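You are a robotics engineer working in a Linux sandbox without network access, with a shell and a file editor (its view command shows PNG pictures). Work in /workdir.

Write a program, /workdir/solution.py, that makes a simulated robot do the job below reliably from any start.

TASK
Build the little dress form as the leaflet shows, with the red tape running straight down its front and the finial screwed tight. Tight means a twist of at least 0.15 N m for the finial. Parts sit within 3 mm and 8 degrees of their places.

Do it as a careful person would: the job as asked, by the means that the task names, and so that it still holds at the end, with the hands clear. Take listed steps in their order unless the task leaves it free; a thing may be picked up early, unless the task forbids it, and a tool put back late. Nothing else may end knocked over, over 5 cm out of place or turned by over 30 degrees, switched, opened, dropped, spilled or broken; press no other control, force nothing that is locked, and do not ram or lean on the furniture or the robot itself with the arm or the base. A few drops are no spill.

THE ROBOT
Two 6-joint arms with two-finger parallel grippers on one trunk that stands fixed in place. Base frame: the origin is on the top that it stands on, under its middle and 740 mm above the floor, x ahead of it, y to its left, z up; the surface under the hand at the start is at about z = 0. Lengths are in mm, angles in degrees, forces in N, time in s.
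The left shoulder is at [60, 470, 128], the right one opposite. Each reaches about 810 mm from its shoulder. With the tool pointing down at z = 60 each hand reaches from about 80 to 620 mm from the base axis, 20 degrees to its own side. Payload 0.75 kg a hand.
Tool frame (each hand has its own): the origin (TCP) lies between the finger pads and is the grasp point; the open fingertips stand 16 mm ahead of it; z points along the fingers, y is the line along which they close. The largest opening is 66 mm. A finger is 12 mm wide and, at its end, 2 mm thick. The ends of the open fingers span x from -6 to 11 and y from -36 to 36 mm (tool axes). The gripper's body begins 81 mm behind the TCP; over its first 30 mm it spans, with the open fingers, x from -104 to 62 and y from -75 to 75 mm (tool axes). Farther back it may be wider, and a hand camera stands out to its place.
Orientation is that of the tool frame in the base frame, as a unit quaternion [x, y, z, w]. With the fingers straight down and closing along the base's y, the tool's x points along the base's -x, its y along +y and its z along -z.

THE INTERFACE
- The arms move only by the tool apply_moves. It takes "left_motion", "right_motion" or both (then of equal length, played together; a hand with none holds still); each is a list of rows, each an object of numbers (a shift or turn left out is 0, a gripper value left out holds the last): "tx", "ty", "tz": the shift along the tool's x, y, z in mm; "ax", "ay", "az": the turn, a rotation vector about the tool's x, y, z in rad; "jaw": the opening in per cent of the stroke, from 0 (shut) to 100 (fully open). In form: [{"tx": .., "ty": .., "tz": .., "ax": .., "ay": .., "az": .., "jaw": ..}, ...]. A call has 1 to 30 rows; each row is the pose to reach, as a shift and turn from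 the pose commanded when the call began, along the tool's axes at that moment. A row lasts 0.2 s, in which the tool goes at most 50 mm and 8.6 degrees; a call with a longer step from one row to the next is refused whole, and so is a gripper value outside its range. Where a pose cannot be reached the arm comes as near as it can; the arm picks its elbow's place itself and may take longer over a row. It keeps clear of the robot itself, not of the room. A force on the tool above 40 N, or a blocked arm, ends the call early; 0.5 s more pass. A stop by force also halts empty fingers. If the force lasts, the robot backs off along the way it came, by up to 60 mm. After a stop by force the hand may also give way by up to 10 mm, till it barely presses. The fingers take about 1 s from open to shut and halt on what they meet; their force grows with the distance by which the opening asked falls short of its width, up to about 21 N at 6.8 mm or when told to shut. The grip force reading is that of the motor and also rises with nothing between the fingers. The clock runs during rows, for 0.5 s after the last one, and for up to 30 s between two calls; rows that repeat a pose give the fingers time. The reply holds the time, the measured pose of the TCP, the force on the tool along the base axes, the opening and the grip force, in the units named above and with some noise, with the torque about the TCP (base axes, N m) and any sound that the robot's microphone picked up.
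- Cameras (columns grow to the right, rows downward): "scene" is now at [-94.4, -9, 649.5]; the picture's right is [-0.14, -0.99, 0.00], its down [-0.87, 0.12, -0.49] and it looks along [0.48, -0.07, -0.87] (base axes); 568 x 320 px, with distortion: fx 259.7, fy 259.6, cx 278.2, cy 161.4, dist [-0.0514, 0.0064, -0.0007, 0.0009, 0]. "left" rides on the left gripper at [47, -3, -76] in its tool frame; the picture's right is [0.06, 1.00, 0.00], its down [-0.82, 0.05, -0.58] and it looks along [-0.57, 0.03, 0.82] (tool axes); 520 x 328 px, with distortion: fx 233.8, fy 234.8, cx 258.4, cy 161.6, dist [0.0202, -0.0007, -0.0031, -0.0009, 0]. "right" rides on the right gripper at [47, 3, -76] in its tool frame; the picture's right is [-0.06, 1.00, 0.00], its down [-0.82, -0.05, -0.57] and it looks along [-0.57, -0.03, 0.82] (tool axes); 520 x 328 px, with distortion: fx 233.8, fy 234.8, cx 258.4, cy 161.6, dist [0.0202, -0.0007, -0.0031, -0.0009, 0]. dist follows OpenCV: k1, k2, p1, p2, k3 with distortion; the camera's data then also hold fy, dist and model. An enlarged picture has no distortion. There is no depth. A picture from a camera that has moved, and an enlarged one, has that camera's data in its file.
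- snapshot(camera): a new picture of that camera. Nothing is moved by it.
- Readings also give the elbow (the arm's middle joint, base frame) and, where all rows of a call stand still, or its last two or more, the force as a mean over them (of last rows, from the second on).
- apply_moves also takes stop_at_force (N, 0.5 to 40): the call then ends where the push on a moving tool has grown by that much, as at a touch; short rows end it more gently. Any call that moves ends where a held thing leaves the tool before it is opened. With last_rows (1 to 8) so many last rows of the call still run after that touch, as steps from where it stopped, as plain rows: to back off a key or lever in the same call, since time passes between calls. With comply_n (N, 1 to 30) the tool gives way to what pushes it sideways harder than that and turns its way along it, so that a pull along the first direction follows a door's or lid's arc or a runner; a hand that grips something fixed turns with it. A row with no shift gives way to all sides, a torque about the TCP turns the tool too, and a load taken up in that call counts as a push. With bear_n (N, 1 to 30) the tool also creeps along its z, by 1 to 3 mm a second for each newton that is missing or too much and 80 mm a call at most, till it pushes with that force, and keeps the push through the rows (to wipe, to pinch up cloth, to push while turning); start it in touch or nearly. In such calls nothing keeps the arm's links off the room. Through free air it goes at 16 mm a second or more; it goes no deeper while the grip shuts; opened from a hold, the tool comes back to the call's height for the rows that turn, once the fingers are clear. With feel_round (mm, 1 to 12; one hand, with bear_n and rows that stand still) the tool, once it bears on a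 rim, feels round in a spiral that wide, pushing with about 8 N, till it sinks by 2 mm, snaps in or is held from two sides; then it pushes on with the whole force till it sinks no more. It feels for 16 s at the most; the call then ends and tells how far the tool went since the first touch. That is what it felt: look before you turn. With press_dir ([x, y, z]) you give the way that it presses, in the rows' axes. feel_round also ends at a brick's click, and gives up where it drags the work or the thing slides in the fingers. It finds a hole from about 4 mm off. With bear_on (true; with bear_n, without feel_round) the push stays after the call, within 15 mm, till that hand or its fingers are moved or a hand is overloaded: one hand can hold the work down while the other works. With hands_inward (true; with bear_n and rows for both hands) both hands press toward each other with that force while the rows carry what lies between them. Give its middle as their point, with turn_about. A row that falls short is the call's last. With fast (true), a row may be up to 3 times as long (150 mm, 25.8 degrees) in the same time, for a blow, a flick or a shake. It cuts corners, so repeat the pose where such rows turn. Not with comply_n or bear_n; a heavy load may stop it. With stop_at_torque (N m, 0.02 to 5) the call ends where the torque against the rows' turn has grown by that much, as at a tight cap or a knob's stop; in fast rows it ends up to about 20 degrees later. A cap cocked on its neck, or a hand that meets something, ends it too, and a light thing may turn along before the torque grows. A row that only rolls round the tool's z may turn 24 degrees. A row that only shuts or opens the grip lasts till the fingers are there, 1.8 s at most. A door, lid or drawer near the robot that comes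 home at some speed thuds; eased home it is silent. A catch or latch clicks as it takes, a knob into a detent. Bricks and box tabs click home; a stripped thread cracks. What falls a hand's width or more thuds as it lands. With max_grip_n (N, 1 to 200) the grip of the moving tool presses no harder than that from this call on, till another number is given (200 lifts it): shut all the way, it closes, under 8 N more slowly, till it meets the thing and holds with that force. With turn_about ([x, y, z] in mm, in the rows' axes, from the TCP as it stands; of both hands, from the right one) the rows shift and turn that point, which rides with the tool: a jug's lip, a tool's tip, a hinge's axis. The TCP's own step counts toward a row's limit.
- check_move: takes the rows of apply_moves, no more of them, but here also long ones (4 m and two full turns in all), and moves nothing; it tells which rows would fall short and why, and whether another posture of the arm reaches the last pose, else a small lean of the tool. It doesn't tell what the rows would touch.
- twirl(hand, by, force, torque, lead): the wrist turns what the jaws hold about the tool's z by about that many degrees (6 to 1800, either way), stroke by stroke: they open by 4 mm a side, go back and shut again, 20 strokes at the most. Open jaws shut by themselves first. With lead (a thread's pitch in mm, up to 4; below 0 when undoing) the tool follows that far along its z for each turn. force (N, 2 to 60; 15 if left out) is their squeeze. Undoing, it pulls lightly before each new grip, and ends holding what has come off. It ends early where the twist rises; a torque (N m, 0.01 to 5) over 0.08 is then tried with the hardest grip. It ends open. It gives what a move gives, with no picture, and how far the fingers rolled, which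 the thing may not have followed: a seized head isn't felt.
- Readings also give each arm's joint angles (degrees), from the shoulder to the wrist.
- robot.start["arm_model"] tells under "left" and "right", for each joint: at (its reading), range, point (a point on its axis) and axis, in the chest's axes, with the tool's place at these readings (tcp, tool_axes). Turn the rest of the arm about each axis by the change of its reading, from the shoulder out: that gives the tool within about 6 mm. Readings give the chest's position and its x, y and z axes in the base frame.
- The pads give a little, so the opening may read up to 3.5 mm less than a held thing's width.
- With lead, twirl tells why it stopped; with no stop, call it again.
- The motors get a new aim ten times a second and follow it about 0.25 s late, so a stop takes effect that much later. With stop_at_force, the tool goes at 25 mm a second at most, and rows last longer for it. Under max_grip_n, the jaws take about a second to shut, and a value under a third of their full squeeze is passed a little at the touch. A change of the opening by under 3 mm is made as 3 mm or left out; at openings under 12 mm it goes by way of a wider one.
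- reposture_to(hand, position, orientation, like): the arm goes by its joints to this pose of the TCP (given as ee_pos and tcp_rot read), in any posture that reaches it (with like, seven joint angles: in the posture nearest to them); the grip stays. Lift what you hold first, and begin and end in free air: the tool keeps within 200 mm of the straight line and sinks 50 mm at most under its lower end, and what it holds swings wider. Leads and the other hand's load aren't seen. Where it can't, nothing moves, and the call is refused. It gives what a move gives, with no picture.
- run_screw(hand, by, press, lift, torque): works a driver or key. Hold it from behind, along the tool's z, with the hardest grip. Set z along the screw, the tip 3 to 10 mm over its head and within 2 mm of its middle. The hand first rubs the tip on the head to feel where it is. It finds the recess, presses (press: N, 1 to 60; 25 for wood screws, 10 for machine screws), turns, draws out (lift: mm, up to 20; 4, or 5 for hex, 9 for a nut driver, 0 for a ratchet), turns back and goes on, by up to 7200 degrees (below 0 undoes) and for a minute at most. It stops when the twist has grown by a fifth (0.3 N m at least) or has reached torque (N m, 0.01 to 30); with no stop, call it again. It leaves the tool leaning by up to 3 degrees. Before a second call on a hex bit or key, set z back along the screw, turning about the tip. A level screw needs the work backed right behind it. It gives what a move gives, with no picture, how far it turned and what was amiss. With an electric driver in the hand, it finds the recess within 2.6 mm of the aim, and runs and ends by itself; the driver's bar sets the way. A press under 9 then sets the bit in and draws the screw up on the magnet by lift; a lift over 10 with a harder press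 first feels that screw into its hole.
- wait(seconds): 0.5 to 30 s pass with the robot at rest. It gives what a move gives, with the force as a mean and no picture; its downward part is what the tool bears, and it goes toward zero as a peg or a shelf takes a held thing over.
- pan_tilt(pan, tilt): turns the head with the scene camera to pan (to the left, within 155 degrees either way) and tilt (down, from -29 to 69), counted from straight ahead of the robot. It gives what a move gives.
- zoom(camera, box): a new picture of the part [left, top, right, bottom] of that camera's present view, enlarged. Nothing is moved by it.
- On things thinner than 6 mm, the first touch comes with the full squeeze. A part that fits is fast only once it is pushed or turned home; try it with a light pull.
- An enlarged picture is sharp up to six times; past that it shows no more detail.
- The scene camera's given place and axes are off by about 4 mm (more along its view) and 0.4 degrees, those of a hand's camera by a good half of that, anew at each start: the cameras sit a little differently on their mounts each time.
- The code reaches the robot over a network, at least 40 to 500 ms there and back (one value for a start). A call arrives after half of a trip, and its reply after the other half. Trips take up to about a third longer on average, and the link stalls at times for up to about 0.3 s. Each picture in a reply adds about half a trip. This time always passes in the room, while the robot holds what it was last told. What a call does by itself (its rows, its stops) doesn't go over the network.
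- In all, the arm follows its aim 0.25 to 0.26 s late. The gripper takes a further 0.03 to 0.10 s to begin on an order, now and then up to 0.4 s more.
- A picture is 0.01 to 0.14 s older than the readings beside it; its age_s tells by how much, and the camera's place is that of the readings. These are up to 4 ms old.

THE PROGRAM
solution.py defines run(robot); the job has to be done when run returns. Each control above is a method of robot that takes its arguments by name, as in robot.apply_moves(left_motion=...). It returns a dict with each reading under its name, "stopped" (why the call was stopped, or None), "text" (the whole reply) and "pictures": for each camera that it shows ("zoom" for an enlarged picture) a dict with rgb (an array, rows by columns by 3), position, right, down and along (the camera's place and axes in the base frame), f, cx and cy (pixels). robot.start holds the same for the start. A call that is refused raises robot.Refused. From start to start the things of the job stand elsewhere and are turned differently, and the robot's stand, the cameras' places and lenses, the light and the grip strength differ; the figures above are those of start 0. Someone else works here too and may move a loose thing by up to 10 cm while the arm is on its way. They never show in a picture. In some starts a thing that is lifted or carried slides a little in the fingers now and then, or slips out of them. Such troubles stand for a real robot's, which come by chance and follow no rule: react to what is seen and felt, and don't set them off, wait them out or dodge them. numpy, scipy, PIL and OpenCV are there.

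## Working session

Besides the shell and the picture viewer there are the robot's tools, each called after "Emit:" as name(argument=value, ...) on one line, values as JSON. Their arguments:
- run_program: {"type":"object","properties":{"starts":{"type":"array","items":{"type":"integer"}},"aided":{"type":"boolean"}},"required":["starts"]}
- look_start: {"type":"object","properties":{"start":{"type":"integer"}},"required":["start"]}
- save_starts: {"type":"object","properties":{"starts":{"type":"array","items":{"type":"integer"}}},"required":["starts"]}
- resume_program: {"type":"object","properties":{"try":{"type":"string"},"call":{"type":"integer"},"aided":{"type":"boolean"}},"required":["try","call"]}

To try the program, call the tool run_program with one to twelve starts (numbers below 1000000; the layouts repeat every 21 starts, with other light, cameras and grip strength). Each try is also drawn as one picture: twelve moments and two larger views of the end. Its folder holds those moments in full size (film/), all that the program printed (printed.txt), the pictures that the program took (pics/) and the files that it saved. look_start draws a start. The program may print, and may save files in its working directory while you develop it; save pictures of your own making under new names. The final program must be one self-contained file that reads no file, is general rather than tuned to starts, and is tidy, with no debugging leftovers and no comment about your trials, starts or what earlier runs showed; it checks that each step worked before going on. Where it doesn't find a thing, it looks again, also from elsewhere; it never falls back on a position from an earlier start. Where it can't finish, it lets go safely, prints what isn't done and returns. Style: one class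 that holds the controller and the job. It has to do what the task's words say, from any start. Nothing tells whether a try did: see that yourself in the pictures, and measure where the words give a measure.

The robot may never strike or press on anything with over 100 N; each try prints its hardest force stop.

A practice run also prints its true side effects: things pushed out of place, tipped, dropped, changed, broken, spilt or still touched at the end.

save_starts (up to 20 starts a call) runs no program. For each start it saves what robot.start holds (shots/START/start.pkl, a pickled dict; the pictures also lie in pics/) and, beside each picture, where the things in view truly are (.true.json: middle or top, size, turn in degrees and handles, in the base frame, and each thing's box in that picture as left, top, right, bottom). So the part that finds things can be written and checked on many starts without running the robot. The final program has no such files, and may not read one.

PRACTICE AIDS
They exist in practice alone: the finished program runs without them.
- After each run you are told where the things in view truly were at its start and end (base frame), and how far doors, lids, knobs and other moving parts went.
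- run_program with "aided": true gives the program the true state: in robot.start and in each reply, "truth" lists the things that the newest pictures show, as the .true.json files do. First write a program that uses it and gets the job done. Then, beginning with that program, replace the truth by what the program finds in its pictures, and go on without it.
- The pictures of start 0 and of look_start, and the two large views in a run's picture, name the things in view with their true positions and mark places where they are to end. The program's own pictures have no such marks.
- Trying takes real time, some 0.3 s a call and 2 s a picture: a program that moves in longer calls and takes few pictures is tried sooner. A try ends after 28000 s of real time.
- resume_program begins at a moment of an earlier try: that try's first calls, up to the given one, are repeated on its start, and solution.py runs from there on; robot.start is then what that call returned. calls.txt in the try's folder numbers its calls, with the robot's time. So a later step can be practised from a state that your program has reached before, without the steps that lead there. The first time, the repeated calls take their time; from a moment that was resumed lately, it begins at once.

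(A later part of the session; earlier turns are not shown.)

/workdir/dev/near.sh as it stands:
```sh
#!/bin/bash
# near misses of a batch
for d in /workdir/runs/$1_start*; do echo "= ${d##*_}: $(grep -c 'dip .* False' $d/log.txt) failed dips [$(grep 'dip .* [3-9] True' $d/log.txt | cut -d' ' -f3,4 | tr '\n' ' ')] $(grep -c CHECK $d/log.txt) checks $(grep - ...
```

Emit:
run_program(starts=[8,17,11,21,24,29,38,40,37,33], aided=true)

```text
start 8: the program ran to its end; ended at 1266 s after 712 calls; force stops 0; side effects: none; picture: runs/050_start8/film.png
truly, at the start (base frame, mm): turned column middle [156.0, 282.0, 32.0], turned 134.0 degrees; hem plate middle [39.0, -305.0, 14.0], turned -56.0 degrees; hip section middle [333.0, 61.0, 30.0], turned 169.0 degrees; waist section middle [142.0, -201.0, 26.0], turned 124.0 degrees; bust section middle [273.0, 188.0, 25.0], turned -99.0 degrees; shoulder section middle [342.0, -396.0, 33.0], turned 112.0 degrees; neck piece middle [307.0, -145.0, 9.0], turned -41.0 degrees; neck cap middle [3.0, 249.0, 5.0], turned 60.0 degrees; finial middle [175.0, 119.0, 15.0], turned -148.0 degrees; iron foot middle [180.0, -50.0, 17.0], turned -90.0 degrees; leaflet middle [509.0, 116.0, 133.0], turned -88.0 degrees
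truly, at the end (base frame, mm): turned column middle [180.0, -50.0, 54.0], turned 92.0 degrees; hem plate middle [180.0, -50.0, 88.0], turned 95.0 degrees; hip section middle [182.0, -50.0, 120.0], turned -83.0 degrees; waist section middle [180.0, -50.0, 164.0], turned -80.0 degrees; bust section middle [177.0, -50.0, 202.0], turned -77.0 degrees; shoulder section middle [179.0, -50.0, 249.0], turned -75.0 degrees; neck piece middle [180.0, -49.0, 256.0], turned 49.0 degrees; neck cap middle [179.0, -50.0, 269.0], turned -166.0 degrees; finial middle [180.0, -50.0, 288.0], turned -46.0 degrees
The dress form is built, its finial tightened with 0.24 N m.

start 17: the program ran to its end; ended at 1297 s after 824 calls; force stops 0; side effects: none; picture: runs/050_start17/film.png
truly, at the start (base frame, mm): turned column middle [44.0, -96.0, 32.0], turned 90.0 degrees; hem plate middle [74.0, -297.0, 14.0], turned 150.0 degrees; hip section middle [237.0, 181.0, 30.0], turned 107.0 degrees; waist section middle [237.0, -216.0, 26.0], turned 4.0 degrees; bust section middle [303.0, -19.0, 25.0], turned -106.0 degrees; shoulder section middle [345.0, -161.0, 33.0], turned -49.0 degrees; neck piece middle [75.0, -28.0, 9.0], turned 3.0 degrees; neck cap middle [158.0, 172.0, 5.0], turned 160.0 degrees; finial middle [106.0, 267.0, 15.0], turned 139.0 degrees; iron foot middle [180.0, -50.0, 17.0], turned -90.0 degrees; leaflet middle [481.0, 145.0, 133.0], turned -83.0 degrees
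truly, at the end (base frame, mm): turned column middle [180.0, -50.0, 54.0], turned 92.0 degrees; hem plate middle [180.0, -50.0, 88.0], turned -85.0 degrees; hip section middle [182.0, -50.0, 120.0], turned -82.0 degrees; waist section middle [180.0, -50.0, 164.0], turned -80.0 degrees; bust section middle [177.0, -50.0, 202.0], turned -77.0 degrees; shoulder section middle [179.0, -50.0, 249.0], turned -75.0 degrees; neck piece middle [180.0, -50.0, 256.0], turned -40.0 degrees; neck cap middle [179.0, -50.0, 269.0], turned -166.0 degrees; finial middle [180.0, -50.0, 288.0], turned 111.0 degrees; leaflet middle [481.0, 145.0, 133.0], turned -83.0 degrees
The dress form is built, its finial tightened with 0.23 N m.

start 11: the program ran to its end; ended at 1178 s after 766 calls; force stops 0; side effects: none; picture: runs/050_start11/film.png
truly, at the start (base frame, mm): turned column middle [278.0, -23.0, 32.0], turned -168.0 degrees; hem plate middle [188.0, -204.0, 14.0], turned -120.0 degrees; hip section middle [19.0, 303.0, 30.0], turned 2.0 degrees; waist section middle [213.0, -89.0, 26.0], turned 175.0 degrees; bust section middle [365.0, 94.0, 25.0], turned -61.0 degrees; shoulder section middle [370.0, -90.0, 33.0], turned 28.0 degrees; neck piece middle [88.0, -235.0, 9.0], turned -133.0 degrees; neck cap middle [112.0, 354.0, 5.0], turned 48.0 degrees; finial middle [309.0, 379.0, 15.0], turned 21.0 degrees; leaflet middle [443.0, 417.0, 133.0], turned -90.0 degrees; iron foot middle [180.0, 100.0, 17.0], turned -90.0 degrees
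truly, at the end (base frame, mm): turned column middle [180.0, 100.0, 54.0], turned -88.0 degrees; hem plate middle [180.0, 100.0, 88.0], turned 95.0 degrees; hip section middle [182.0, 101.0, 120.0], turned -83.0 degrees; waist section middle [180.0, 100.0, 164.0], turned -80.0 degrees; bust section middle [177.0, 100.0, 202.0], turned -78.0 degrees; shoulder section middle [179.0, 100.0, 249.0], turned -75.0 degrees; neck piece middle [180.0, 100.0, 256.0], turned -167.0 degrees; neck cap middle [180.0, 100.0, 269.0], turned 33.0 degrees; finial middle [180.0, 100.0, 288.0], turned 147.0 degrees; leaflet middle [443.0, 417.0, 133.0], turned -90.0 degrees
The dress form is built, its finial tightened with 0.21 N m.

start 21: the program ran to its end; ended at 1200 s after 736 calls; force stops 0; side effects: none; picture: runs/050_start21/film.png
truly, at the start (base frame, mm): turned column middle [98.0, 118.0, 32.0], turned 6.0 degrees; hem plate middle [25.0, -260.0, 14.0], turned 99.0 degrees; hip section middle [240.0, 124.0, 30.0], turned 7.0 degrees; waist section middle [247.0, -175.0, 26.0], turned 16.0 degrees; bust section middle [216.0, 306.0, 25.0], turned -85.0 degrees; shoulder section middle [116.0, -304.0, 33.0], turned -76.0 degrees; neck piece middle [21.0, -84.0, 9.0], turned -30.0 degrees; neck cap middle [41.0, 171.0, 5.0], turned 60.0 degrees; finial middle [103.0, 314.0, 15.0], turned 65.0 degrees; leaflet middle [483.0, 284.0, 133.0], turned -93.0 degrees
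truly, at the end (base frame, mm): turned column middle [180.0, 0.0, 54.0], turned 92.0 degrees; hem plate middle [180.0, 0.0, 88.0], turned 95.0 degrees; hip section middle [182.0, 0.0, 120.0], turned -83.0 degrees; waist section middle [180.0, 0.0, 164.0], turned -80.0 degrees; bust section middle [177.0, 0.0, 203.0], turned -77.0 degrees; shoulder section middle [179.0, 0.0, 249.0], turned -75.0 degrees; neck piece middle [180.0, 0.0, 256.0], turned -14.0 degrees; neck cap middle [179.0, 1.0, 269.0], turned 151.0 degrees; finial middle [180.0, 0.0, 288.0], turned -21.0 degrees; leaflet middle [483.0, 284.0, 133.0], turned -93.0 degrees
The dress form is built, its finial tightened with 0.21 N m.

start 24: the program ran to its end; ended at 1207 s after 703 calls; force stops 0; side effects: none; picture: runs/050_start24/film.png
truly, at the start (base frame, mm): turned column middle [247.0, 211.0, 32.0], turned -164.0 degrees; hem plate middle [3.0, -173.0, 14.0], turned 78.0 degrees; hip section middle [345.0, -90.0, 30.0], turned 148.0 degrees; waist section middle [138.0, -238.0, 26.0], turned 137.0 degrees; bust section middle [124.0, 134.0, 25.0], turned -21.0 degrees; shoulder section middle [351.0, -385.0, 33.0], turned 94.0 degrees; neck piece middle [73.0, -327.0, 9.0], turned -179.0 degrees; neck cap middle [341.0, 68.0, 5.0], turned 111.0 degrees; finial middle [61.0, 289.0, 15.0], turned -166.0 degrees; leaflet middle [498.0, 201.0, 133.0], turned -85.0 degrees; iron foot middle [180.0, -50.0, 17.0], turned -90.0 degrees
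truly, at the end (base frame, mm): turned column middle [180.0, -50.0, 54.0], turned -88.0 degrees; hem plate middle [180.0, -50.0, 88.0], turned 95.0 degrees; hip section middle [182.0, -50.0, 120.0], turned -83.0 degrees; waist section middle [180.0, -50.0, 164.0], turned -80.0 degrees; bust section middle [177.0, -51.0, 202.0], turned -78.0 degrees; shoulder section middle [179.0, -50.0, 249.0], turned -76.0 degrees; neck piece middle [180.0, -49.0, 256.0], turned 29.0 degrees; neck cap middle [180.0, -51.0, 269.0], turned 124.0 degrees; finial middle [180.0, -50.0, 288.0], turned 156.0 degrees; leaflet middle [498.0, 201.0, 133.0], turned -85.0 degrees
The dress form is built, its finial tightened with 0.22 N m.

start 29: the program ran to its end; ended at 1513 s after 867 calls; force stops 0; side effects: none; picture: runs/050_start29/film.png
truly, at the start (base frame, mm): turned column middle [156.0, 282.0, 32.0], turned 134.0 degrees; hem plate middle [39.0, -305.0, 14.0], turned -56.0 degrees; hip section middle [333.0, 61.0, 30.0], turned 169.0 degrees; waist section middle [142.0, -201.0, 26.0], turned 124.0 degrees; bust section middle [273.0, 188.0, 25.0], turned -99.0 degrees; shoulder section middle [342.0, -396.0, 33.0], turned 112.0 degrees; neck piece middle [307.0, -145.0, 9.0], turned -41.0 degrees; neck cap middle [3.0, 249.0, 5.0], turned 60.0 degrees; finial middle [175.0, 119.0, 15.0], turned -148.0 degrees; iron foot middle [180.0, -50.0, 17.0], turned -90.0 degrees; leaflet middle [509.0, 116.0, 133.0], turned -88.0 degrees
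truly, at the end (base frame, mm): turned column middle [180.0, -50.0, 54.0], turned 92.0 degrees; hem plate middle [180.0, -50.0, 88.0], turned 95.0 degrees; hip section middle [182.0, -50.0, 120.0], turned -82.0 degrees; waist section middle [180.0, -50.0, 164.0], turned -80.0 degrees; bust section middle [177.0, -50.0, 202.0], turned -77.0 degrees; shoulder section middle [179.0, -50.0, 249.0], turned -75.0 degrees; neck piece middle [180.0, -50.0, 256.0], turned -132.0 degrees; neck cap middle [179.0, -50.0, 269.0], turned 180.0 degrees; finial middle [180.0, -50.0, 288.0], turned -45.0 degrees
The dress form is built, its finial tightened with 0.19 N m.

start 38: the program ran to its end; ended at 1339 s after 856 calls; force stops 0; side effects: none; picture: runs/050_start38/film.png
truly, at the start (base frame, mm): turned column middle [44.0, -96.0, 32.0], turned 90.0 degrees; hem plate middle [74.0, -297.0, 14.0], turned 150.0 degrees; hip section middle [237.0, 181.0, 30.0], turned 107.0 degrees; waist section middle [237.0, -216.0, 26.0], turned 4.0 degrees; bust section middle [303.0, -19.0, 25.0], turned -106.0 degrees; shoulder section middle [345.0, -161.0, 33.0], turned -49.0 degrees; neck piece middle [75.0, -28.0, 9.0], turned 3.0 degrees; neck cap middle [158.0, 172.0, 5.0], turned 160.0 degrees; finial middle [106.0, 267.0, 15.0], turned 139.0 degrees; iron foot middle [180.0, -50.0, 17.0], turned -90.0 degrees; leaflet middle [481.0, 145.0, 133.0], turned -83.0 degrees
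truly, at the end (base frame, mm): turned column middle [180.0, -50.0, 54.0], turned 92.0 degrees; hem plate middle [180.0, -50.0, 88.0], turned -86.0 degrees; hip section middle [182.0, -50.0, 120.0], turned -84.0 degrees; waist section middle [181.0, -50.0, 164.0], turned -83.0 degrees; bust section middle [177.0, -50.0, 202.0], turned -80.0 degrees; shoulder section middle [179.0, -50.0, 249.0], turned -78.0 degrees; neck piece middle [179.0, -50.0, 256.0], turned -44.0 degrees; neck cap middle [181.0, -50.0, 269.0], turned -160.0 degrees; finial middle [180.0, -50.0, 288.0], turned 16.0 degrees; leaflet middle [481.0, 145.0, 133.0], turned -83.0 degrees
The dress form is built, its finial tightened with 0.21 N m.

start 40: the program ran to its end; ended at 1445 s after 726 calls; force stops 0; side effects: none; picture: runs/050_start40/film.png
truly, at the start (base frame, mm): turned column middle [64.0, -281.0, 32.0], turned 46.0 degrees; hem plate middle [189.0, 237.0, 14.0], turned -26.0 degrees; hip section middle [37.0, -160.0, 30.0], turned 82.0 degrees; waist section middle [-152.0, 216.0, 26.0], turned 168.0 degrees; bust section middle [115.0, -88.0, 25.0], turned 95.0 degrees; shoulder section middle [204.0, 418.0, 33.0], turned 157.0 degrees; neck piece middle [232.0, 322.0, 9.0], turned -111.0 degrees; neck cap middle [310.0, -76.0, 5.0], turned 65.0 degrees; finial middle [184.0, -369.0, 15.0], turned 75.0 degrees
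truly, at the end (base frame, mm): turned column middle [120.0, 50.0, 54.0], turned 92.0 degrees; hem plate middle [120.0, 50.0, 88.0], turned -85.0 degrees; hip section middle [122.0, 50.0, 120.0], turned -83.0 degrees; waist section middle [121.0, 50.0, 164.0], turned -80.0 degrees; bust section middle [117.0, 49.0, 202.0], turned -78.0 degrees; shoulder section middle [119.0, 49.0, 249.0], turned -76.0 degrees; neck piece middle [121.0, 50.0, 256.0], turned -14.0 degrees; neck cap middle [121.0, 49.0, 269.0], turned 18.0 degrees; finial middle [120.0, 49.0, 288.0], turned 45.0 degrees
The dress form is built, its finial tightened with 0.20 N m.

start 37: the program ran to its end; ended at 1568 s after 975 calls; force stops 0; side effects: none; picture: runs/050_start37/film.png
truly, at the start (base frame, mm): turned column middle [47.0, 266.0, 32.0], turned 131.0 degrees; hem plate middle [19.0, -139.0, 14.0], turned -144.0 degrees; hip section middle [238.0, 79.0, 30.0], turned -91.0 degrees; waist section middle [46.0, -243.0, 26.0], turned 94.0 degrees; bust section middle [206.0, 274.0, 25.0], turned -9.0 degrees; shoulder section middle [194.0, -130.0, 33.0], turned -145.0 degrees; neck piece middle [111.0, 5.0, 9.0], turned 148.0 degrees; neck cap middle [-73.0, 194.0, 5.0], turned -123.0 degrees; finial middle [126.0, 307.0, 15.0], turned -73.0 degrees; leaflet middle [446.0, 280.0, 133.0], turned -86.0 degrees; iron foot middle [130.0, 100.0, 17.0], turned -90.0 degrees
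truly, at the end (base frame, mm): turned column middle [130.0, 100.0, 54.0], turned 92.0 degrees; hem plate middle [130.0, 100.0, 88.0], turned -85.0 degrees; hip section middle [132.0, 100.0, 120.0], turned -83.0 degrees; waist section middle [131.0, 100.0, 164.0], turned -80.0 degrees; bust section middle [127.0, 99.0, 202.0], turned -78.0 degrees; shoulder section middle [129.0, 99.0, 249.0], turned -75.0 degrees; neck piece middle [130.0, 100.0, 256.0], turned 137.0 degrees; neck cap middle [130.0, 100.0, 269.0], turned 163.0 degrees; finial middle [130.0, 100.0, 288.0], turned 6.0 degrees; leaflet middle [446.0, 280.0, 133.0], turned -86.0 degrees
The dress form is built, its finial tightened with 0.26 N m.

start 33: the program ran to its end; ended at 1223 s after 754 calls; force stops 0; side effects: none; picture: runs/050_start33/film.png
truly, at the start (base frame, mm): turned column middle [137.0, 330.0, 32.0], turned -140.0 degrees; hem plate middle [174.0, -370.0, 14.0], turned -1.0 degrees; hip section middle [134.0, 186.0, 30.0], turned -16.0 degrees; waist section middle [65.0, -285.0, 26.0], turned -147.0 degrees; bust section middle [202.0, 96.0, 25.0], turned 162.0 degrees; shoulder section middle [236.0, -223.0, 33.0], turned -134.0 degrees; neck piece middle [66.0, -128.0, 9.0], turned 13.0 degrees; neck cap middle [10.0, 113.0, 5.0], turned -137.0 degrees; finial middle [43.0, 290.0, 15.0], turned -40.0 degrees; leaflet middle [489.0, 156.0, 133.0], turned -89.0 degrees
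truly, at the end (base frame, mm): turned column middle [180.0, -50.0, 54.0], turned 92.0 degrees; hem plate middle [180.0, -50.0, 88.0], turned -86.0 degrees; hip section middle [182.0, -50.0, 120.0], turned -87.0 degrees; waist section middle [180.0, -50.0, 164.0], turned -84.0 degrees; bust section middle [177.0, -51.0, 202.0], turned -84.0 degrees; shoulder section middle [179.0, -50.0, 249.0], turned -81.0 degrees; neck piece middle [180.0, -50.0, 256.0], turned -13.0 degrees; neck cap middle [179.0, -50.0, 269.0], turned -55.0 degrees; finial middle [180.0, -50.0, 288.0], turned -107.0 degrees; leaflet middle [489.0, 156.0, 133.0], turned -89.0 degrees
The dress form is built, its finial tightened with 0.23 N m.
```

```bash
cd /workdir/dev && ./near.sh 050; grep -h END ../runs/050_start*/log.txt | cut -c1-400; grep -h UNDO ../runs/050_start*/log.txt | cut -c1-600
```

```text
= start11: 1 failed dips [] 0 checks END [] [0.16 0.21] [
[109] SETBACK the hem is not where it was
= start17: 0 failed dips [] 1 checks END [] [0.23] [
[71] PUT neck False
[257] SETBACK the bust is not where it was
= start21: 0 failed dips [] 0 checks END [] [0.21] [
= start24: 0 failed dips [] 1 checks END [] [0.22] [
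= start29: 1 failed dips [] 1 checks END [] [0.19] [
= start33: 1 failed dips [] 0 checks END [] [0.16 0.23] [
= start37: 0 failed dips [] 0 checks END [] [0.15 0.26] [
[188] STOP stopped in row 9 (left hand): the held thing left the tool; the commanded pose is now the measured 
[188] SETBACK the left arm did not get through: stopped in row 9 (left hand): the held thing left the tool; th
[285] PUT hip True
[362] PUT waist True
= start38: 2 failed dips [] 1 checks END [] [0.21] [
[71] PUT neck False
[90] SETBACK the column is not where it was
= start40: 0 failed dips [] 0 checks END [] [0.2] [
= start8: 0 failed dips [] 1 checks END [] [0.24] [
[669] END [] [0.16 0.21] [0. 0. 0. 0. 0. 0. 0.] ('-90.0 -88.0 93.0 -89.0 -91.0 -92.0 -90.0', [180.0, 100.0, 249.0], ([180.0, 100.0, 288.0], 109.0, 0))
[728] END [] [0.23] [-0.2 -0.3 -0.5 -0.6 -0.8 -0.9  0.2] ('-90.0 90.0 -89.0 -91.0 -93.0 -92.0 -90.0', [179.0, -50.0, 249.0], ([180.0, -50.0, 288.0], 58.0, 0))
[641] END [] [0.21] [-0.  -0.1 -0.1 -0.2 -0.2 -0.3  0.1] ('-90.0 91.0 93.0 -89.0 -92.0 -92.0 -90.0', [179.0, 0.0, 249.0], ([179.0, 0.0, 288.0], -61.0, 0))
[605] END [] [0.22] [-0.1 -0.2 -0.3 -0.4 -0.5 -0.6 -0.2] ('-90.0 -88.0 93.0 -90.0 -92.0 -93.0 -91.0', [179.0, -49.0, 249.0], ([180.0, -49.0, 288.0], 113.0, 0))
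[769] END [] [0.19] [-0.2 -0.3 -0.5 -0.6 -0.8 -0.9 -0.1] ('-90.0 92.0 94.0 -88.0 -90.0 -91.0 -91.0', [179.0, -50.0, 249.0], ([179.0, -50.0, 288.0], -91.0, 0))
[658] END [] [0.16 0.23] [-0.  -0.1 -0.1 -0.2 -0.2 -0.3 -0.1] ('-90.0 90.0 -89.0 -92.0 -93.0 -91.0 -89.0', [178.0, -50.0, 249.0], ([179.0, -50.0, 288.0], -124.0, 0))
[879] END [] [0.15 0.26] [0.  0.  0.  0.  0.  0.  0.4] ('-90.0 90.0 -89.0 -91.0 -93.0 -91.0 -89.0', [130.0, 101.0, 249.0], ([131.0, 101.0, 288.0], -45.0, 0))
[761] END [] [0.21] [-0.  -0.1 -0.1 -0.1 -0.1 -0.2 -0. ] ('-90.0 92.0 -85.0 -87.0 -90.0 -91.0 -89.0', [179.0, -49.0, 249.0], ([180.0, -49.0, 288.0], -5.0, 0))
[630] END [] [0.2] [-0.1 -0.1 -0.2 -0.3 -0.3 -0.4  0. ] ('90.0 90.0 -88.0 -90.0 -93.0 -92.0 -90.0', [120.0, 49.0, 249.0], ([121.0, 49.0, 288.0], -2.0, 0))
[617] END [] [0.24] [-0.2 -0.3 -0.5 -0.7 -0.8 -1.  -0. ] ('-90.0 92.0 94.0 -89.0 -91.0 -92.0 -90.0', [179.0, -49.0, 249.0], ([180.0, -49.0, 288.0], -95.0, 0))
[755] UNDO -0.01/-88/200 -0.02/-84/199 -0.01/-81/199 -0.01/-78/199 -0.04/-76/200 -0.05/-73/199 -0.07/-70/199 -0.15/-68/199 -0.09/-69/200 -0.08/-70/201 -0.16/-69/201 -0.14/-67/200 -0.18/-66/201 -0.17/-67/204 -0.11/-68/208 -0.08/-70/213 -0.05/-72/218 -0.03/-73/222
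[813] UNDO -0.02/-87/148 -0.02/-84/148 -0.03/-81/148 -0.03/-78/148 -0.02/-76/149 -0.07/-72/148 -0.11/-70/149 -0.15/-67/149 -0.22/-65/149 -0.17/-66/153 -0.11/-68/158 -0.10/-71/165 -0.08/-72/169 -0.05/-73/173 -0.05/-74/177 -0.05/-74/180 -0.04/-74/183 -0.05/-74/186
[725] UNDO 0.03/-87/29 -0.01/-84/29 0.03/-81/29 0.02/-78/29 -0.08/-75/29 -0.03/-72/29 -0.06/-70/30 -0.05/-69/30 -0.09/-69/29 -0.12/-69/30 -0.12/-68/31 -0.15/-66/30 -0.17/-66/32 -0.16/-66/35 -0.14/-68/40 -0.09/-69/44 -0.07/-71/49 -0.05/-73/54
[692] UNDO -0.03/-88/204 -0.03/-85/204 -0.04/-82/204 -0.03/-80/205 -0.05/-77/205 -0.05/-74/204 -0.09/-72/204 -0.12/-71/205 -0.09/-69/205 -0.16/-68/205 -0.17/-67/205 -0.18/-66/207 -0.18/-67/211 -0.16/-68/214 -0.11/-70/219 -0.08/-72/224 -0.07/-73/228 -0.05/-74/232
[856] UNDO -0.01/-88/0 -0.01/-85/359 0.00/-83/0 -0.02/-79/359 -0.00/-76/359 -0.01/-74/0 -0.08/-71/0 -0.10/-70/0 -0.13/-69/0 -0.14/-68/1 -0.15/-67/1 -0.15/-67/4 -0.11/-69/9 -0.09/-71/14 -0.05/-72/18 -0.04/-74/23 -0.04/-74/26 -0.02/-74/30
[743] UNDO -0.00/-86/325 -0.03/-83/325 -0.05/-80/325 -0.02/-78/326 -0.05/-75/326 -0.08/-72/325 -0.09/-70/325 -0.16/-69/326 -0.15/-68/326 -0.13/-68/327 -0.09/-71/327 -0.11/-70/327 -0.12/-69/327 -0.14/-68/328 -0.19/-67/329 -0.22/-65/328 -0.22/-65/331 -0.19/-66/335
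[964] UNDO -0.05/-86/43 0.00/-83/43 0.02/-80/43 -0.03/-77/43 0.02/-74/43 -0.07/-72/43 -0.14/-69/44 -0.19/-67/44 -0.19/-66/46 -0.18/-68/51 -0.12/-70/56 -0.07/-71/60 -0.02/-72/64 -0.03/-73/68 -0.02/-74/72 -0.01/-74/76 -0.02/-74/78 -0.04/-74/81
[845] UNDO -0.02/-86/84 -0.02/-84/85 -0.01/-81/85 -0.02/-78/85 -0.06/-75/85 -0.04/-72/85 -0.09/-70/85 -0.14/-68/85 -0.14/-67/86 -0.15/-66/86 -0.18/-66/88 -0.11/-68/94 -0.12/-70/99 -0.08/-71/103 -0.06/-73/108 -0.04/-71/92 -0.13/-69/92 -0.15/-68/94
[714] UNDO 0.01/-88/88 -0.03/-85/88 -0.06/-82/88 -0.07/-79/88 -0.02/-76/88 -0.04/-73/88 -0.09/-71/89 -0.16/-68/89 -0.12/-68/89 -0.13/-67/91 -0.16/-68/93 -0.14/-69/97 -0.11/-70/101 -0.08/-71/105 -0.06/-73/110 -0.07/-73/114 -0.06/-74/118 -0.02/-74/121
[701] UNDO 0.02/-87/355 0.01/-84/355 0.02/-81/355 0.00/-78/355 0.01/-75/355 -0.05/-73/356 -0.09/-70/355 -0.11/-69/356 -0.17/-67/356 -0.19/-66/357 -0.21/-65/358 -0.18/-67/4 -0.13/-69/9 -0.06/-70/13 -0.05/-72/18 -0.05/-73/21 -0.02/-74/25 -0.04/-74/29
```

```bash
cd /workdir/dev && cat final.sh near.sh; wc src/*.py; cat e22.py
```

```text
#!/bin/bash
cd /workdir/dev; cat src/[a-z]_*.py > ../solution.py; python3 -m py_compile ../solution.py && rm -rf ../__pycache__
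#!/bin/bash
# near misses of a batch
for d in /workdir/runs/$1_start*; do echo "= ${d##*_}: $(grep -c 'dip .* False' $d/log.txt) failed dips [$(grep 'dip .* [3-9] True' $d/log.txt | cut -d' ' -f3,4 | tr '\n' ' ')] $(grep -c CHECK $d/log.txt) checks $(grep -o 'END.*\] \[' $d/log.txt | cut -c1-50)"; grep -E 'SETBACK|STOP|SOUND|REFUSED|PUT|Error' $d/log.txt | sed "s/ \['.*//" | cut -c1-110 | head -${2:-5}; done
   153    804   5278 src/a_geom.py
    57    592   3811 src/b_shapes.py
   440   3107  23123 src/c_vision.py
   101    682   4757 src/d_room.py
   485   2938  24620 src/e_core.py
   225   1267  11241 src/f_job.py
   304   1865  16260 src/g_build.py
   134    779   7133 src/h_screw.py
    93    402   4093 src/i_steps.py
     4      3     54 src/z_run.py
  1996  12439 100370 total
def work(s):
    s.build()
    if s.faults(): return
    p=s.stroke_plan(); s.straddle(p); A=p.middle+np.arange(-24,31,3)*DEG; s.pinch(p,A[0]); out=[]
    for a,b in zip(A,A[1:]):
        s.circle(p,a,b); f=s.twist_felt(p.hand)-2*WRIST_FRICTION/s.tool(p.hand)[2,2]; s.close_up(s.middle('bust'),200)
        out.append('%.2f/%d/%d'%(f,s.told('shoulder')[1],(s.told('finial')[1]-s.told('shoulder')[1])%360))
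    s.say('UNDO',*out); s.let_go(p.hand); s.recover(keep_load=False)
```

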